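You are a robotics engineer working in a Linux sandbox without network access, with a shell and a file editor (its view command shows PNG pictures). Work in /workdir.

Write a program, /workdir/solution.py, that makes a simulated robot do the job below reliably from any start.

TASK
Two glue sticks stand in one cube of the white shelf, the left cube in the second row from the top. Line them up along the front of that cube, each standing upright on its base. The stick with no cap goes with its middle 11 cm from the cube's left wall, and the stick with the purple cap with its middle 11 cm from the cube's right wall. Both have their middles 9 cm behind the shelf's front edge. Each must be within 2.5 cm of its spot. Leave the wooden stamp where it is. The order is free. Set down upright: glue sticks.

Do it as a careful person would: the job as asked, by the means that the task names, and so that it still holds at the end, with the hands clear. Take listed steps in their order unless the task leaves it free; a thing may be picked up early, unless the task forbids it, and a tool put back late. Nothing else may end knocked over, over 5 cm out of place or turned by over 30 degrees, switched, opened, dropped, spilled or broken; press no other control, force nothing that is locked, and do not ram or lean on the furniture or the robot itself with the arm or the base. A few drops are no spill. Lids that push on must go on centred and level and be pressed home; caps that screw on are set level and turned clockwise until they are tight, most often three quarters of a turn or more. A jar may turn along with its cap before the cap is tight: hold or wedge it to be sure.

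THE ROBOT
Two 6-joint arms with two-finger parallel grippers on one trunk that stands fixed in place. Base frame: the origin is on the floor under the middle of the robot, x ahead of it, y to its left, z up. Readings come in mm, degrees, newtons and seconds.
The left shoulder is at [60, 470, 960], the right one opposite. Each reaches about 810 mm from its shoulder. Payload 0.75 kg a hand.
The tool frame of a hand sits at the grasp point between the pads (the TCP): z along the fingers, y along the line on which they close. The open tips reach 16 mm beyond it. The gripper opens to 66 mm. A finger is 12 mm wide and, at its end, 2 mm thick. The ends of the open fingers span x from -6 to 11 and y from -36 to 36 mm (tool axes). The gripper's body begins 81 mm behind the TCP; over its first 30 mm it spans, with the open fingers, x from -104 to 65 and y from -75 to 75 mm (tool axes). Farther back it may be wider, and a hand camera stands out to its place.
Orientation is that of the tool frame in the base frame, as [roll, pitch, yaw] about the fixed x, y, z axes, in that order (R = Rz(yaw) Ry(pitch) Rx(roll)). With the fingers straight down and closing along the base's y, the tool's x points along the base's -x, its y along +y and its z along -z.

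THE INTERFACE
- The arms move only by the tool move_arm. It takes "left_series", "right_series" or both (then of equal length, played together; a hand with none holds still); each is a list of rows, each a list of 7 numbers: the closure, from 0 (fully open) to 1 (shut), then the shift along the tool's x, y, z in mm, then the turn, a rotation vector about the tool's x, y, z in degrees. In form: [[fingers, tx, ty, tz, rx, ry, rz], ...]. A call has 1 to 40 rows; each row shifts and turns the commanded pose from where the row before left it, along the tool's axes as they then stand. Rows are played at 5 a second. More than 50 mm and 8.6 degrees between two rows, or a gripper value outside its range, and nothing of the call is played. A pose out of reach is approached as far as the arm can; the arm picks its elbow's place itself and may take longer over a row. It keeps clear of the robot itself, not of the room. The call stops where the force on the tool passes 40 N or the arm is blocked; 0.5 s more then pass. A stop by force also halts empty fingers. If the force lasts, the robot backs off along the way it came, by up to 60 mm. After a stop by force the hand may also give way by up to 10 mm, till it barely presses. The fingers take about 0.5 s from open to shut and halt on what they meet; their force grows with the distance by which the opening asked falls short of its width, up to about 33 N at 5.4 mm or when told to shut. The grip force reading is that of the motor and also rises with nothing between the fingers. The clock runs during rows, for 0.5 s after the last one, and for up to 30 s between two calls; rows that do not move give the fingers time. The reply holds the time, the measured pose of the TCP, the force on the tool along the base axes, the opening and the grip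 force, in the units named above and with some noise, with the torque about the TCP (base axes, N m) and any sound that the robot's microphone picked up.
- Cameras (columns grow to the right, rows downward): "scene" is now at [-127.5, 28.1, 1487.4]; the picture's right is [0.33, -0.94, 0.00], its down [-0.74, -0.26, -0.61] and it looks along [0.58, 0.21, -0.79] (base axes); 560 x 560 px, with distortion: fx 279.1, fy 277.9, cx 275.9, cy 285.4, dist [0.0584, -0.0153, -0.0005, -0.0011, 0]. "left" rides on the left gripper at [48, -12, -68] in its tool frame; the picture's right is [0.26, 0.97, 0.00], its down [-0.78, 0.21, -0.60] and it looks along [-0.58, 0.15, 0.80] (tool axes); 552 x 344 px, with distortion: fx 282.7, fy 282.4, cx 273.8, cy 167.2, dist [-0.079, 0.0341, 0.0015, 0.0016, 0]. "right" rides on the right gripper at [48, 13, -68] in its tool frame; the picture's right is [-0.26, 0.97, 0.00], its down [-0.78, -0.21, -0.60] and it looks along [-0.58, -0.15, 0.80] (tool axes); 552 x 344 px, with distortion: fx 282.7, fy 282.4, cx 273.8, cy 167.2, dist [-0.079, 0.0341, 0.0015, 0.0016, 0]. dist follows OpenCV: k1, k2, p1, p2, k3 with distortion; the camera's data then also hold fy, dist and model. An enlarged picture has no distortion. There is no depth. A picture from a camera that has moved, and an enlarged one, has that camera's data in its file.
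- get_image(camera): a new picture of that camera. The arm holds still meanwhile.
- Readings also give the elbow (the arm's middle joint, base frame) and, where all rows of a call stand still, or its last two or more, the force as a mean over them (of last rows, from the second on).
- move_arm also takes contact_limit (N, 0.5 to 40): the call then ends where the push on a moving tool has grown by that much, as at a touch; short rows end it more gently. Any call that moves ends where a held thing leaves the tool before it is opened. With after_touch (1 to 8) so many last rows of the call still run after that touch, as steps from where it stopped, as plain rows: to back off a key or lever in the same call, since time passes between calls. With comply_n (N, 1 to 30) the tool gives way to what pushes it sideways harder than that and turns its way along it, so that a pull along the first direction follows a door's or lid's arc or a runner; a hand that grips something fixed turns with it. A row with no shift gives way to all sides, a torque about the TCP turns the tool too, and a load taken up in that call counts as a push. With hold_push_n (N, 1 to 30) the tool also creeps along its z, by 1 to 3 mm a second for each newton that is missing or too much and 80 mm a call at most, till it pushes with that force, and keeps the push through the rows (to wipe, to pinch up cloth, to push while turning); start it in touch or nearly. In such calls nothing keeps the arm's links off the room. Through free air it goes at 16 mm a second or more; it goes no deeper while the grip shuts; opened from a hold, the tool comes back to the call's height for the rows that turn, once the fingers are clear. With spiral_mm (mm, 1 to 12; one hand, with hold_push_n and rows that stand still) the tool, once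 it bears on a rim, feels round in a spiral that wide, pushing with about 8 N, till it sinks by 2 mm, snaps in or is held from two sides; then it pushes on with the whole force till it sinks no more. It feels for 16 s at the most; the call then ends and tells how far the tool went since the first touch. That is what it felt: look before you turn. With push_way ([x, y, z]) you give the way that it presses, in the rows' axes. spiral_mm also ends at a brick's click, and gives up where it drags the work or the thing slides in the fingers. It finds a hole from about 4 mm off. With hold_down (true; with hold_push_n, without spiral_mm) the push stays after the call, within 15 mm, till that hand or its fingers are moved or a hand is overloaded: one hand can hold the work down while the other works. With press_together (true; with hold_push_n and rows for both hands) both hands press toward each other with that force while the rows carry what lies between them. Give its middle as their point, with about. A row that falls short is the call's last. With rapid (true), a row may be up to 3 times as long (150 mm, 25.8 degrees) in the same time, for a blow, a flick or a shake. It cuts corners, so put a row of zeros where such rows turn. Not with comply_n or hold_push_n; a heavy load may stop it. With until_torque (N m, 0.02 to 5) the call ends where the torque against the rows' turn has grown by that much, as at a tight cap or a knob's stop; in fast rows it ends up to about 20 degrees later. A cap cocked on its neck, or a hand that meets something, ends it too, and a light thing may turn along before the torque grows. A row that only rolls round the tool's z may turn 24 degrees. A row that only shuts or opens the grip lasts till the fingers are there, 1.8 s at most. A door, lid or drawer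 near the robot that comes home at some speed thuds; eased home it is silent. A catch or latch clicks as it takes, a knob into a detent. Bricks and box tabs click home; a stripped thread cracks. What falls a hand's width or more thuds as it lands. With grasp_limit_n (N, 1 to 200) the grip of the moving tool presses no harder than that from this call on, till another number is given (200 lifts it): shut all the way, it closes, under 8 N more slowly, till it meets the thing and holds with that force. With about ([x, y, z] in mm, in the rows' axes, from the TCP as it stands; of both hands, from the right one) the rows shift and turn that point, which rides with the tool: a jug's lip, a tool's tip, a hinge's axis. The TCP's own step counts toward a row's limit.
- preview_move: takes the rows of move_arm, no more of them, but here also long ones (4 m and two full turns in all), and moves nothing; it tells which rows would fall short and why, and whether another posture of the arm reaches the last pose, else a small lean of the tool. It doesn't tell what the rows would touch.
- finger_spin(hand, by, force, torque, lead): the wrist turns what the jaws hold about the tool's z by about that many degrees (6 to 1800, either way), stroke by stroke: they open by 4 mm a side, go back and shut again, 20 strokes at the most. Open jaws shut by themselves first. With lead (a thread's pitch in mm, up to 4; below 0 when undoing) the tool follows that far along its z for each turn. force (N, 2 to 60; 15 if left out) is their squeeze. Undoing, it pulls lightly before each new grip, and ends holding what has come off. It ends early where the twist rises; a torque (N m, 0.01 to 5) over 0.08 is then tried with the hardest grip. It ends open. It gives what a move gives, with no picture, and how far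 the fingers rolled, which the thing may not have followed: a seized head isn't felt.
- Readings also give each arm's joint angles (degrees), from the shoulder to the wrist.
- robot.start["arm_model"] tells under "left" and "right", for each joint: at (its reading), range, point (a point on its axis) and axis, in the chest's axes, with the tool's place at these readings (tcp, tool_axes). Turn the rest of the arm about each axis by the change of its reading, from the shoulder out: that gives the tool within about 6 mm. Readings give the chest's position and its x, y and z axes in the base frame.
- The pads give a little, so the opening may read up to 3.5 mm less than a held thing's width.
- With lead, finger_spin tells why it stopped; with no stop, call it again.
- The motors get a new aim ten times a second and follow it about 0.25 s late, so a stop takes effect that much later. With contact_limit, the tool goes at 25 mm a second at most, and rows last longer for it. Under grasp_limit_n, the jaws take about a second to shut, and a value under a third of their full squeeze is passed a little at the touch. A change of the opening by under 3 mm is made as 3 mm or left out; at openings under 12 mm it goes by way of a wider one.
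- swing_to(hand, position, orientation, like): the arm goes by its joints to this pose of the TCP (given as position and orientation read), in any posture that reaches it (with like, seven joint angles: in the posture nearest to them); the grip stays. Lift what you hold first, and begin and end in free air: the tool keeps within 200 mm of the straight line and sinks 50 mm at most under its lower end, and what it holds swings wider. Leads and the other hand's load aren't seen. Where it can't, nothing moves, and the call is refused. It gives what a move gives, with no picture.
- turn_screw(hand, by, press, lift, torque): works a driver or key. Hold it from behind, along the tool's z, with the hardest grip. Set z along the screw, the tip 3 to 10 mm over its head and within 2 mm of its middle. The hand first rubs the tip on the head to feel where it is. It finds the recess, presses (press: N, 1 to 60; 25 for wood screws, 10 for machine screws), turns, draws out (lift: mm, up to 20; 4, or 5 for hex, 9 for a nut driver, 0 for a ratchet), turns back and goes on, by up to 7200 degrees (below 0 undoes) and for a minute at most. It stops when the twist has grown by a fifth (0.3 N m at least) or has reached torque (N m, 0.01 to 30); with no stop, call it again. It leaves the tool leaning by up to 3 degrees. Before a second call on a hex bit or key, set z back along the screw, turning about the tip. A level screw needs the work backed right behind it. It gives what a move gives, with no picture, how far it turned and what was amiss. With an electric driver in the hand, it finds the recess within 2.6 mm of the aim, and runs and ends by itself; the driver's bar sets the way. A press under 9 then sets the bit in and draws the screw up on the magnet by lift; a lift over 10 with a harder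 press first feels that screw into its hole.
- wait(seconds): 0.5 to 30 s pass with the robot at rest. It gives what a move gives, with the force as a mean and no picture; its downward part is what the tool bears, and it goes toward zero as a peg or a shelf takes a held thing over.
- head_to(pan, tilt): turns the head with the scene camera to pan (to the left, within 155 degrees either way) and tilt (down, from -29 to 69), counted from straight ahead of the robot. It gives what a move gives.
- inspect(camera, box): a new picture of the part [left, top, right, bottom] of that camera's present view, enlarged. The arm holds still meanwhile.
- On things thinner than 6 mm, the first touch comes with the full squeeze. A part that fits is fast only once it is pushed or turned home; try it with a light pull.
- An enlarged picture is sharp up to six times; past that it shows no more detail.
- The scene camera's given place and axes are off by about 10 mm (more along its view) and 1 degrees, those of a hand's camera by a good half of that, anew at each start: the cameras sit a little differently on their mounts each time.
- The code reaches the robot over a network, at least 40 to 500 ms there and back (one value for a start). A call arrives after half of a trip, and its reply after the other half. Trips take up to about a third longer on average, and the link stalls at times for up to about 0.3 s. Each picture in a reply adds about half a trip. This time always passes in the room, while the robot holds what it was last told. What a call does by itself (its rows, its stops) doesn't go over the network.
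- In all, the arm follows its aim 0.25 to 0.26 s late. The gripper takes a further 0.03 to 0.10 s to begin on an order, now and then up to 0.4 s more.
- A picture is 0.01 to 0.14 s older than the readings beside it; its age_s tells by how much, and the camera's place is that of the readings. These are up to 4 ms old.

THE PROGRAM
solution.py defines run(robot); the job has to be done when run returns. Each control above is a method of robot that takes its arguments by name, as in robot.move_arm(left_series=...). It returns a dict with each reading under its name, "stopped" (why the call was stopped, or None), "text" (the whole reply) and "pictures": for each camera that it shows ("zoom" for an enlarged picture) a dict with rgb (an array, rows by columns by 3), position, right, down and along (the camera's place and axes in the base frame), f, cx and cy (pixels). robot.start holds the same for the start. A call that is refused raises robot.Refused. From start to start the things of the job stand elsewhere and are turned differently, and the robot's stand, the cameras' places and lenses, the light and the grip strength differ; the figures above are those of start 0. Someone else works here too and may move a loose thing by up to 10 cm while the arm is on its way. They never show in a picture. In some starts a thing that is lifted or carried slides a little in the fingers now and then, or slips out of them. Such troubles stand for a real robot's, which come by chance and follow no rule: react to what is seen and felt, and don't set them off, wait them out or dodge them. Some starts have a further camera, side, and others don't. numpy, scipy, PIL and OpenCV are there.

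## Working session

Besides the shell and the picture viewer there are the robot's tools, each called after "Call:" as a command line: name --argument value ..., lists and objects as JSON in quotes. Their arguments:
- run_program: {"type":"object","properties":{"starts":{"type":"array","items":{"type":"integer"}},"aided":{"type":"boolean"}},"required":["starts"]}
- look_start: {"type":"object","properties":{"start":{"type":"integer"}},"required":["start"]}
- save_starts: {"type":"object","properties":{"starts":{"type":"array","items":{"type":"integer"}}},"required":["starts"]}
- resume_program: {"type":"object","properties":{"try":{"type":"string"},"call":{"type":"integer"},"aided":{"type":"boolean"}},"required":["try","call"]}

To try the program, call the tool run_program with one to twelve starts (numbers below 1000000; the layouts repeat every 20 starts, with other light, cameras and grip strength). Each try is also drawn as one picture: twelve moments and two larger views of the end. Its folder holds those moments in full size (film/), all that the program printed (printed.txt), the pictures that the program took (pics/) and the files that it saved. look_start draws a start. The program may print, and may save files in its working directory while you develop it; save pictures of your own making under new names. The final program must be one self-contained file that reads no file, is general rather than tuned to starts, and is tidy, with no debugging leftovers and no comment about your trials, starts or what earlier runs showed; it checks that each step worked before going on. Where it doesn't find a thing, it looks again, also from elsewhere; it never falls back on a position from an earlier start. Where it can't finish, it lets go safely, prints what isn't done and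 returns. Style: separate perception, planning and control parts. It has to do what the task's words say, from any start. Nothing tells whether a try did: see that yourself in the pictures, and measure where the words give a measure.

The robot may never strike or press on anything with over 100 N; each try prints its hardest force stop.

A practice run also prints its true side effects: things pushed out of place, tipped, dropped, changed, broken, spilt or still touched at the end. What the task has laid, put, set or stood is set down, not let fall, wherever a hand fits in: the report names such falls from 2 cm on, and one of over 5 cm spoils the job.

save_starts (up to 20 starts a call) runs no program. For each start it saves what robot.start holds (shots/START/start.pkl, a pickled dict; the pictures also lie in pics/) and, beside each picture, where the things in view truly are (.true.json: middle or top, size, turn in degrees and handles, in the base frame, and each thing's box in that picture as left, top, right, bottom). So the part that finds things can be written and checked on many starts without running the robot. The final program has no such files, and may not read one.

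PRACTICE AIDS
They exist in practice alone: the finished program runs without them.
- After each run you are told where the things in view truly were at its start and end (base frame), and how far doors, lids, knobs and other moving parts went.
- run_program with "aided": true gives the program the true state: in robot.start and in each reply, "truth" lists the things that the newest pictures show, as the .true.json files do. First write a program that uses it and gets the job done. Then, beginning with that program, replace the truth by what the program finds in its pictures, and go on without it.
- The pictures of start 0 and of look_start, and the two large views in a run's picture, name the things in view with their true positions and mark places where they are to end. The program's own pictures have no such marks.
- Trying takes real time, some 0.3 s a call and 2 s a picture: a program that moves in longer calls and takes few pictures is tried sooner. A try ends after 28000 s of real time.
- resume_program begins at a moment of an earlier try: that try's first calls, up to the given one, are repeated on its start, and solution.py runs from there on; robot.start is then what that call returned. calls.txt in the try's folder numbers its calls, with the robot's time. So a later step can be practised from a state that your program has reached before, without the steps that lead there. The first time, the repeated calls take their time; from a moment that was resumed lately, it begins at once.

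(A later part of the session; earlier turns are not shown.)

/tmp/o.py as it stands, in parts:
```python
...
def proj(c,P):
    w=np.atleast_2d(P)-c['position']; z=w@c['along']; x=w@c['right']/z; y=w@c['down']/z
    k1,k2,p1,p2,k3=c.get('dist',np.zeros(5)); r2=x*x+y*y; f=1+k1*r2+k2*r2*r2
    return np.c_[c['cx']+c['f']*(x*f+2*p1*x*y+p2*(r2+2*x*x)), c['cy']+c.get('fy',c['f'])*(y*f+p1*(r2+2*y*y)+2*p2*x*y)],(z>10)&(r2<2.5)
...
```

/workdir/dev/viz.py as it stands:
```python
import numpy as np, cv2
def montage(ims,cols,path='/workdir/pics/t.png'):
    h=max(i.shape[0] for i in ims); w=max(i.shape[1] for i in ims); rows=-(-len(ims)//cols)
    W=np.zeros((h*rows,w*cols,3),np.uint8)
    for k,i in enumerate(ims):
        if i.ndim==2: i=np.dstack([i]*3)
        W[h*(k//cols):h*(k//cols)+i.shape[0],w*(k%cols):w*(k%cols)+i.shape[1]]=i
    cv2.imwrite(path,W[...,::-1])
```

Call:
run_program --starts '[20,21,27]' --aided true

```text
start 20: the program ran to its end; ended at 23 s after 18 calls; force stops 0; side effects: none; picture: runs/004_start20/film.png
truly, at the start (base frame, mm): glue stick middle [556.0, 104.0, 784.0], turned -10.0 degrees; second left craft shelf cube top [539.0, 128.0, 743.0], turned -90.0 degrees; glue stick middle [583.0, 27.0, 784.0], turned -90.0 degrees; tall glass middle [467.0, 192.0, 1170.0], turned -84.0 degrees; construction paper middle [475.0, -235.0, 744.0], its own corners [[414.0, -112.0, 744.0], [385.0, -340.0, 744.0], [536.0, -358.0, 744.0], [564.0, -130.0, 744.0]], 100% lying open; construction paper middle [468.0, -230.0, 744.0], its own corners [[390.0, -117.0, 744.0], [394.0, -346.0, 744.0], [546.0, -343.0, 744.0], [542.0, -114.0, 744.0]], 100% lying open; construction paper middle [461.0, -225.0, 743.0], its own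 corners [[393.0, -105.0, 743.0], [377.0, -334.0, 743.0], [529.0, -344.0, 743.0], [545.0, -116.0, 743.0]], 100% lying open; construction paper middle [454.0, -220.0, 743.0], its own corners [[372.0, -110.0, 743.0], [384.0, -338.0, 743.0], [536.0, -331.0, 743.0], [524.0, -102.0, 743.0]], 100% lying open; food box middle [439.0, -227.0, 1126.0], turned -90.0 degrees; glue middle [556.0, 104.0, 811.0], slid to 8.0 (shut 0.0, open 20.0); glue stick knob middle [556.0, 104.0, 747.0], turned to 720.0 degrees (shut 0.0, open 1800.0); glue cap middle [583.0, 27.0, 813.0], turned -90.0 degrees
truly, at the end (base frame, mm): glue stick middle [556.0, 104.0, 784.0], turned -10.0 degrees; second left craft shelf cube top [539.0, 128.0, 743.0], turned -90.0 degrees; glue stick middle [583.0, 27.0, 784.0], turned -90.0 degrees; glue middle [556.0, 104.0, 811.0], slid to 8.0 (shut 0.0, open 20.0); glue stick knob middle [556.0, 104.0, 747.0], turned to 720.0 degrees (shut 0.0, open 1800.0); tall glass middle [467.0, 192.0, 1170.0], turned -84.0 degrees; construction paper middle [475.0, -235.0, 744.0], its own corners [[414.0, -112.0, 744.0], [385.0, -340.0, 744.0], [536.0, -358.0, 744.0], [564.0, -130.0, 744.0]], 100% lying open; construction paper middle [468.0, -230.0, 744.0], its own corners [[390.0, -117.0, 744.0], [394.0, -346.0, 744.0], [546.0, -343.0, 744.0], [542.0, -114.0, 744.0]], 100% lying open; construction paper middle [461.0, -225.0, 743.0], its own corners [[393.0, -105.0, 743.0], [377.0, -334.0, 743.0], [529.0, -344.0, 743.0], [545.0, -116.0, 743.0]], 100% lying open; construction paper middle [454.0, -220.0, 743.0], its own corners [[372.0, -110.0, 743.0], [384.0, -338.0, 743.0], [536.0, -331.0, 743.0], [524.0, -102.0, 743.0]], 100% lying open; glue stick knob middle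 [583.0, 27.0, 747.0], turned to -0.0 degrees (shut 0.0, open 1800.0); food box middle [439.0, -227.0, 1126.0], turned -90.0 degrees; star stamp middle [683.0, 127.0, 756.0], turned -90.0 degrees
truly, parts that move: glue slides from 0 (shut) to 20 (open) mm: 8 at the start, 8 to 8 on the way, 8 at the end; glue stick knob turns from 0 (shut) to 1800 (open) degrees: 720 at the start, 720 to 720 on the way, 720 at the end; glue stick knob turns from 0 (shut) to 1800 (open) degrees: 720 at the start, 720 to 720 on the way, 720 at the end; glue stick knob turns from 0 (shut) to 1800 (open) degrees: -0 at the start, -0 to -0 on the way, -0 at the end
347.0 128.0 {'open': [556.0, 104.0, 747.0], 'capped': [583.0, 27.0, 747.0], 'stamp': [683.0, 127.0, 756.0]}

start 21: the program ran to its end; ended at 22 s after 18 calls; force stops 0; side effects: none; picture: runs/004_start21/film.png
truly, at the start (base frame, mm): glue stick middle [586.0, -18.0, 784.0], turned -147.0 degrees; second left craft shelf cube top [539.0, -122.0, 743.0], turned -90.0 degrees; glue stick middle [505.0, -223.0, 784.0], turned -90.0 degrees; glue cap middle [505.0, -223.0, 813.0], turned -90.0 degrees; tall glass middle [467.0, -58.0, 1170.0], turned -84.0 degrees; food box middle [439.0, -478.0, 1126.0], turned -90.0 degrees; lid middle [439.0, -478.0, 1155.0], turned -90.0 degrees; glue stick knob middle [505.0, -223.0, 747.0], turned to -0.0 degrees (shut 0.0, open 1800.0); art brush middle [475.0, -77.0, 1222.0], turned -67.0 degrees; art brush middle [485.0, -70.0, 1222.0], turned -35.0 degrees; art brush middle [480.0, -43.0, 1220.0], turned 11.0 degrees; art brush middle [489.0, -53.0, 1222.0], turned 13.0 degrees; construction paper middle [454.0, -470.0, 743.0], its own corners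 [[372.0, -360.0, 743.0], [384.0, -588.0, 743.0], [536.0, -581.0, 743.0], [524.0, -352.0, 743.0]], 100% lying open; construction paper middle [461.0, -475.0, 743.0], its own corners [[393.0, -355.0, 743.0], [377.0, -584.0, 743.0], [529.0, -594.0, 743.0], [545.0, -366.0, 743.0]], 100% lying open; construction paper middle [468.0, -480.0, 744.0], its own corners [[390.0, -367.0, 744.0], [394.0, -596.0, 744.0], [546.0, -593.0, 744.0], [542.0, -364.0, 744.0]], 100% lying open; construction paper middle [475.0, -485.0, 744.0], its own corners [[414.0, -362.0, 744.0], [385.0, -590.0, 744.0], [536.0, -608.0, 744.0], [564.0, -380.0, 744.0]], 100% lying open
truly, at the end (base frame, mm): glue stick middle [586.0, -18.0, 784.0], turned -147.0 degrees; second left craft shelf cube top [539.0, -122.0, 743.0], turned -90.0 degrees; glue stick middle [505.0, -223.0, 784.0], turned -90.0 degrees; glue cap middle [505.0, -223.0, 813.0], turned -90.0 degrees; glue stick knob middle [505.0, -223.0, 747.0], turned to -0.0 degrees (shut 0.0, open 1800.0); tall glass middle [467.0, -58.0, 1170.0], turned -84.0 degrees; glue middle [586.0, -18.0, 811.0], slid to 8.0 (shut 0.0, open 20.0); star stamp middle [605.0, -123.0, 756.0], turned -90.0 degrees; glue stick knob middle [586.0, -18.0, 747.0], turned to 720.0 degrees (shut 0.0, open 1800.0); art brush middle [475.0, -77.0, 1222.0], turned -67.0 degrees; art brush middle [485.0, -70.0, 1222.0], turned -35.0 degrees; art brush middle [480.0, -43.0, 1220.0], turned 11.0 degrees; art brush middle [489.0, -53.0, 1222.0], turned 13.0 degrees; construction paper middle [454.0, -470.0, 743.0], its own corners [[372.0, -360.0, 743.0], [384.0, -588.0, 743.0], [536.0, -581.0, 743.0], [524.0, -352.0, 743.0]], 100% lying open; construction paper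 middle [461.0, -475.0, 743.0], its own corners [[393.0, -355.0, 743.0], [377.0, -584.0, 743.0], [529.0, -594.0, 743.0], [545.0, -366.0, 743.0]], 100% lying open; construction paper middle [468.0, -480.0, 744.0], its own corners [[390.0, -367.0, 744.0], [394.0, -596.0, 744.0], [546.0, -593.0, 744.0], [542.0, -364.0, 744.0]], 100% lying open
truly, parts that move: glue stick knob turns from 0 (shut) to 1800 (open) degrees: -0 at the start, -0 to -0 on the way, -0 at the end; glue slides from 0 (shut) to 20 (open) mm: 8 at the start, 8 to 8 on the way, 8 at the end; glue stick knob turns from 0 (shut) to 1800 (open) degrees: -0 at the start, -0 to -0 on the way, -0 at the end; glue stick knob turns from 0 (shut) to 1800 (open) degrees: 720 at the start, 720 to 720 on the way, 720 at the end
347.0 -122.0 {'capped': [505.0, -223.0, 747.0], 'open': [586.0, -18.0, 747.0], 'stamp': [605.0, -123.0, 756.0]}

start 27: the program ran to its end; ended at 24 s after 18 calls; force stops 0; side effects: none; picture: runs/004_start27/film.png
truly, at the start (base frame, mm): glue stick middle [465.0, 62.0, 784.0], turned 157.0 degrees; second left craft shelf cube top [539.0, -72.0, 743.0], turned -90.0 degrees; glue stick middle [504.0, -173.0, 784.0], turned -90.0 degrees; glue cap middle [504.0, -173.0, 813.0], turned -90.0 degrees; tall glass middle [467.0, -8.0, 1170.0], turned -84.0 degrees; glue stick knob middle [504.0, -173.0, 747.0], turned to -0.0 degrees (shut 0.0, open 1800.0); glue stick knob middle [465.0, 62.0, 747.0], turned to 720.0 degrees (shut 0.0, open 1800.0); star stamp middle [604.0, -73.0, 756.0], turned -90.0 degrees; construction paper middle [454.0, -420.0, 743.0], its own corners [[372.0, -310.0, 743.0], [384.0, -538.0, 743.0], [536.0, -531.0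, 743.0], [524.0, -302.0, 743.0]], 100% lying open; construction paper middle [461.0, -425.0, 743.0], its own corners [[393.0, -305.0, 743.0], [377.0, -534.0, 743.0], [529.0, -544.0, 743.0], [545.0, -316.0, 743.0]], 100% lying open; construction paper middle [468.0, -430.0, 744.0], its own corners [[390.0, -317.0, 744.0], [394.0, -546.0, 744.0], [546.0, -543.0, 744.0], [542.0, -314.0, 744.0]], 100% lying open; construction paper middle [475.0, -435.0, 744.0], its own corners [[414.0, -312.0, 744.0], [385.0, -540.0, 744.0], [536.0, -558.0, 744.0], [564.0, -330.0, 744.0]], 100% lying open
truly, at the end (base frame, mm): glue stick middle [465.0, 62.0, 784.0], turned 157.0 degrees; second left craft shelf cube top [539.0, -72.0, 743.0], turned -90.0 degrees; glue stick middle [504.0, -173.0, 784.0], turned -90.0 degrees; glue middle [465.0, 62.0, 811.0], slid to 8.0 (shut 0.0, open 20.0); glue cap middle [504.0, -173.0, 813.0], turned -90.0 degrees; glue stick knob middle [465.0, 62.0, 747.0], turned to 720.0 degrees (shut 0.0, open 1800.0); glue stick knob middle [504.0, -173.0, 747.0], turned to -0.0 degrees (shut 0.0, open 1800.0); tall glass middle [467.0, -8.0, 1170.0], turned -84.0 degrees; star stamp middle [604.0, -73.0, 756.0], turned -90.0 degrees; construction paper middle [454.0, -420.0, 743.0], its own corners [[372.0, -310.0, 743.0], [384.0, -538.0, 743.0], [536.0, -531.0, 743.0], [524.0, -302.0, 743.0]], 100% lying open; construction paper middle [461.0, -425.0, 743.0], its own corners [[393.0, -305.0, 743.0], [377.0, -534.0, 743.0], [529.0, -544.0, 743.0], [545.0, -316.0, 743.0]], 100% lying open; construction paper middle [468.0, -430.0, 744.0], its own corners [[390.0, -317.0, 744.0], [394.0, -546.0, 744.0], [546.0, -543.0, 744.0], [542.0, -314.0, 744.0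]], 100% lying open; construction paper middle [475.0, -435.0, 744.0], its own corners [[414.0, -312.0, 744.0], [385.0, -540.0, 744.0], [536.0, -558.0, 744.0], [564.0, -330.0, 744.0]], 100% lying open
truly, parts that move: glue stick knob turns from 0 (shut) to 1800 (open) degrees: -0 at the start, -0 to -0 on the way, -0 at the end; glue stick knob turns from 0 (shut) to 1800 (open) degrees: 720 at the start, 720 to 720 on the way, 720 at the end; glue stick knob turns from 0 (shut) to 1800 (open) degrees: 720 at the start, 720 to 720 on the way, 720 at the end; glue slides from 0 (shut) to 20 (open) mm: 8 at the start, 8 to 8 on the way, 8 at the end
347.0 -72.0 {'open': [465.0, 62.0, 747.0], 'capped': [504.0, -173.0, 747.0], 'stamp': [604.0, -73.0, 756.0]}
```

```bash
cd /workdir; cat > /tmp/o2.py <<'E'
import sys; sys.path.insert(0,'dev')
from base import *
from viz import *
import cv2,json
exec(open('/tmp/o.py').read().split('ims=[]')[0])
ims=[]
d=pickle.load(open(sys.argv[1]+'/out.pkl','rb')); X,Y=d['X'],d['Y']; print(d['log'])
for name,h,r,c in d['out']:
    L=[]
    for y in (168.7+38,168.7,-168.7,-184.7,-522,-560): L.append(([X,Y+y,0],[X,Y+y,1470]))
    for z in (374.5,390.5,727,743,1079.5,1095.5,1432,1470): L.append(([X,Y+206,z],[X,Y-560,z]))
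    for y in (168.7,-168.7):
        L.append(([X,Y+y,743],[X+385,Y+y,743]));L.append(([X+385,Y+y,743],[X+385,Y+y,1080]))
    L.append(([X+385,Y+168.7,743],[X+385,Y-168.7,743]))
    im=c['rgb'].copy()
    for a,b in L:
        uv,ok=proj(c,np.linspace(a,b,30))
        for u in uv[ok]:
            if abs(u).max()<2000: cv2.circle(im,(int(round(u[0])),int(round(u[1]))),1,(255,0,0),-1)
    ims.append(im[::-1,::-1])
montage(ims,3)
E
python3 /tmp/o2.py runs/004_start21
```

```text
right t 1.6 cmd [ 150.  -239.5  999.7] err [ 1.6  0.9 -1.2] rot [-0.5 -0.2 -0.1] F [5.9, 10.2, 1.6] q [68.5, -19.1, 0.0, 121.5, -0.1, 78.2, 68.6] w 66.1 None []
right t 3.9 cmd [ 127. -122. 1000.] err [ 0.9 -2.3  0.6] rot [-0.  -0.1 -0.2] F [3.4, -11.9, -3.8] q [99.1, 1.6, 0.0, 107.9, -38.1, 80.2, 109.3] w 66.1 None []
right t 6.4 cmd [ 197. -192.  960.] err [ 0.9  2.2 -4.5] rot [-0.9 -0.1 -0.1] F [0.4, 12.8, 0.4] q [78.9, -13.6, 0.0, 130.1, -30.5, 53.3, 75.0] w 66.1 None []
right t 8.8 cmd [217. -72. 960.] err [ 2.  -2.4  0.2] rot [ 0.1 -0.5  0.3] F [-1.3, -14.1, -2.5] q [81.0, 14.0, 0.0, 95.6, -30.1, 72.0, 98.6] w 66.1 None []
right t 10.9 cmd [ 287. -122.  900.] err [-0.9 -1.4 -9.7] rot [-1.3  0.5 -0.3] F [4.7, 15.0, -2.8] q [67.8, 13.7, 0.0, 109.7, -29.8, 52.1, 85.4] w 66.1 None []
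right t 13.1 cmd [ 377. -122.  870.] err [-1.5  0.8  3.4] rot [ 0.2 -0.   0.1] F [-2.9, -3.3, 4.7] q [63.4, 21.9, 0.0, 110.3, -63.8, 44.6, 110.0] w 42.9 None []
right t 15.9 cmd [407. -82. 865.] err [-1.  -0.6  1.6] rot [ 0.3 -0.   0.1] F [-10.7, -10.6, 0.4] q [49.8, 25.1, 0.0, 97.0, -7.2, 33.3, 14.8] w 42.9 None []
right t 19.1 cmd [ 407. -152.  865.] err [ 0.2 -1.1  1.4] rot [ 0.3  0.1 -0.1] F [-6.1, -12.4, 3.2] q [59.5, 27.5, 0.0, 101.8, -56.0, 56.6, 114.8] w 42.9 None []
right t 21.5 cmd [ 287. -122.  900.] err [ 2.8 -1.1 -6.9] rot [-1.3  0.3 -0.6] F [7.4, 13.1, -4.3] q [67.4, 13.7, 0.0, 109.1, -29.8, 52.5, 85.0] w 20.0 None []
```

View /workdir/pics/t.png

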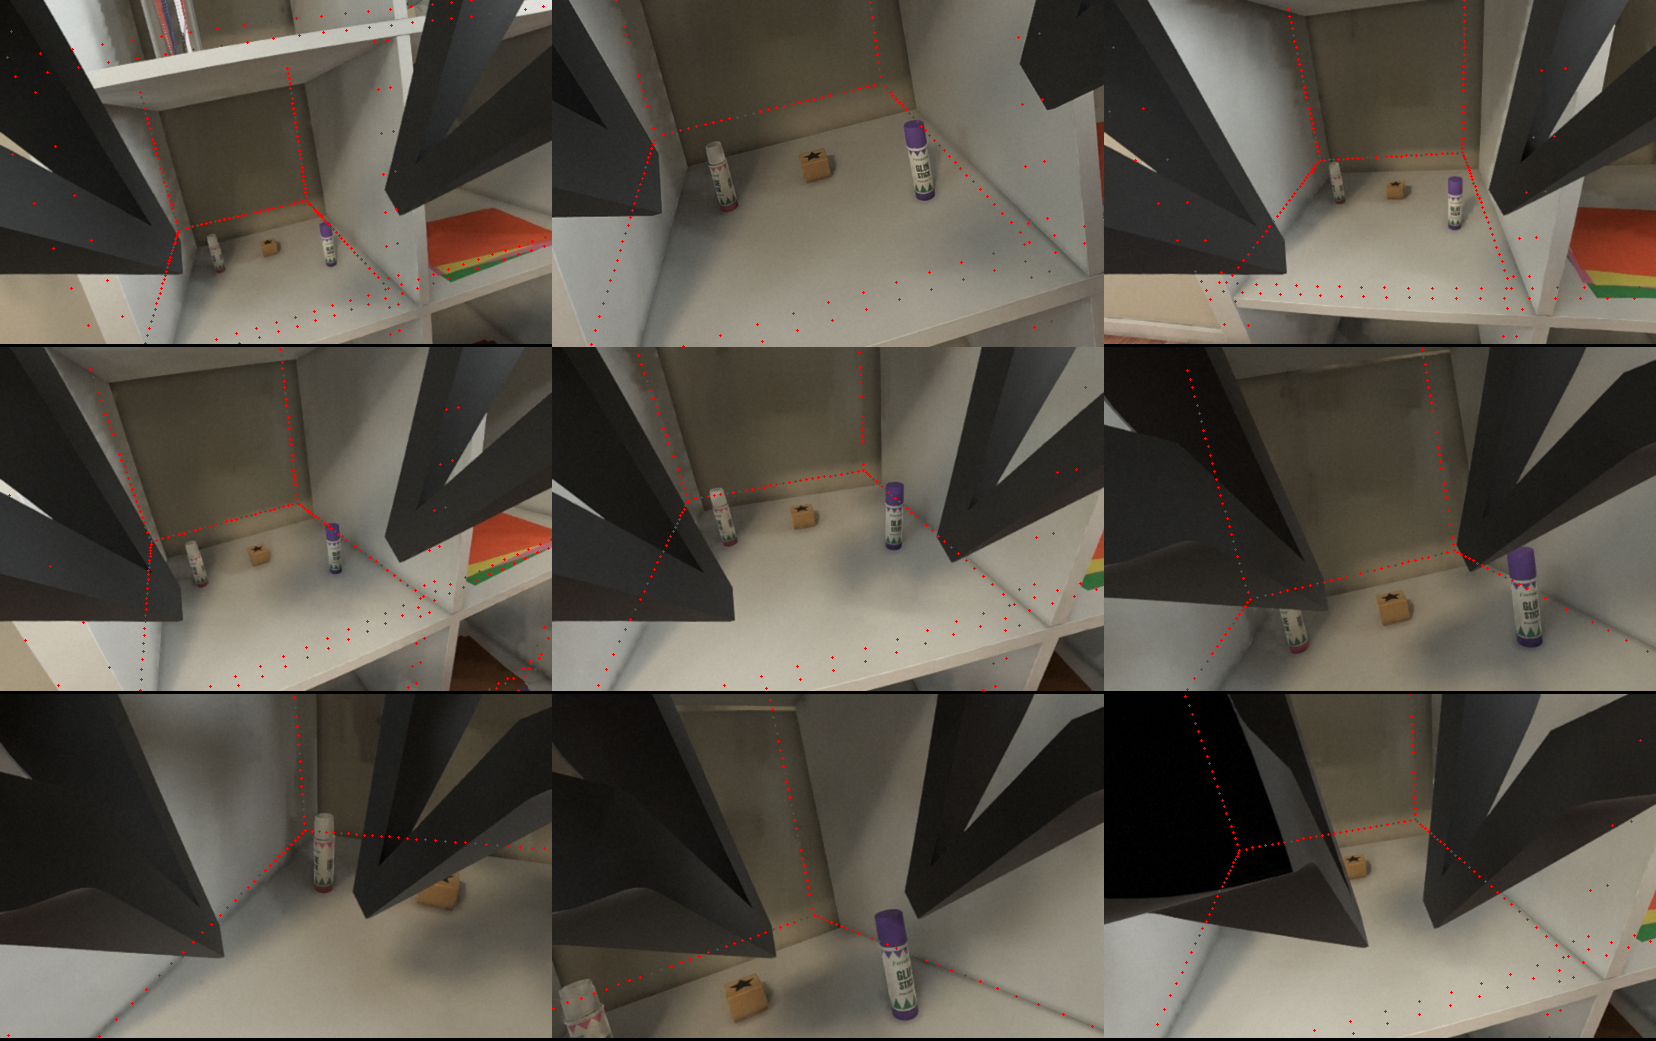

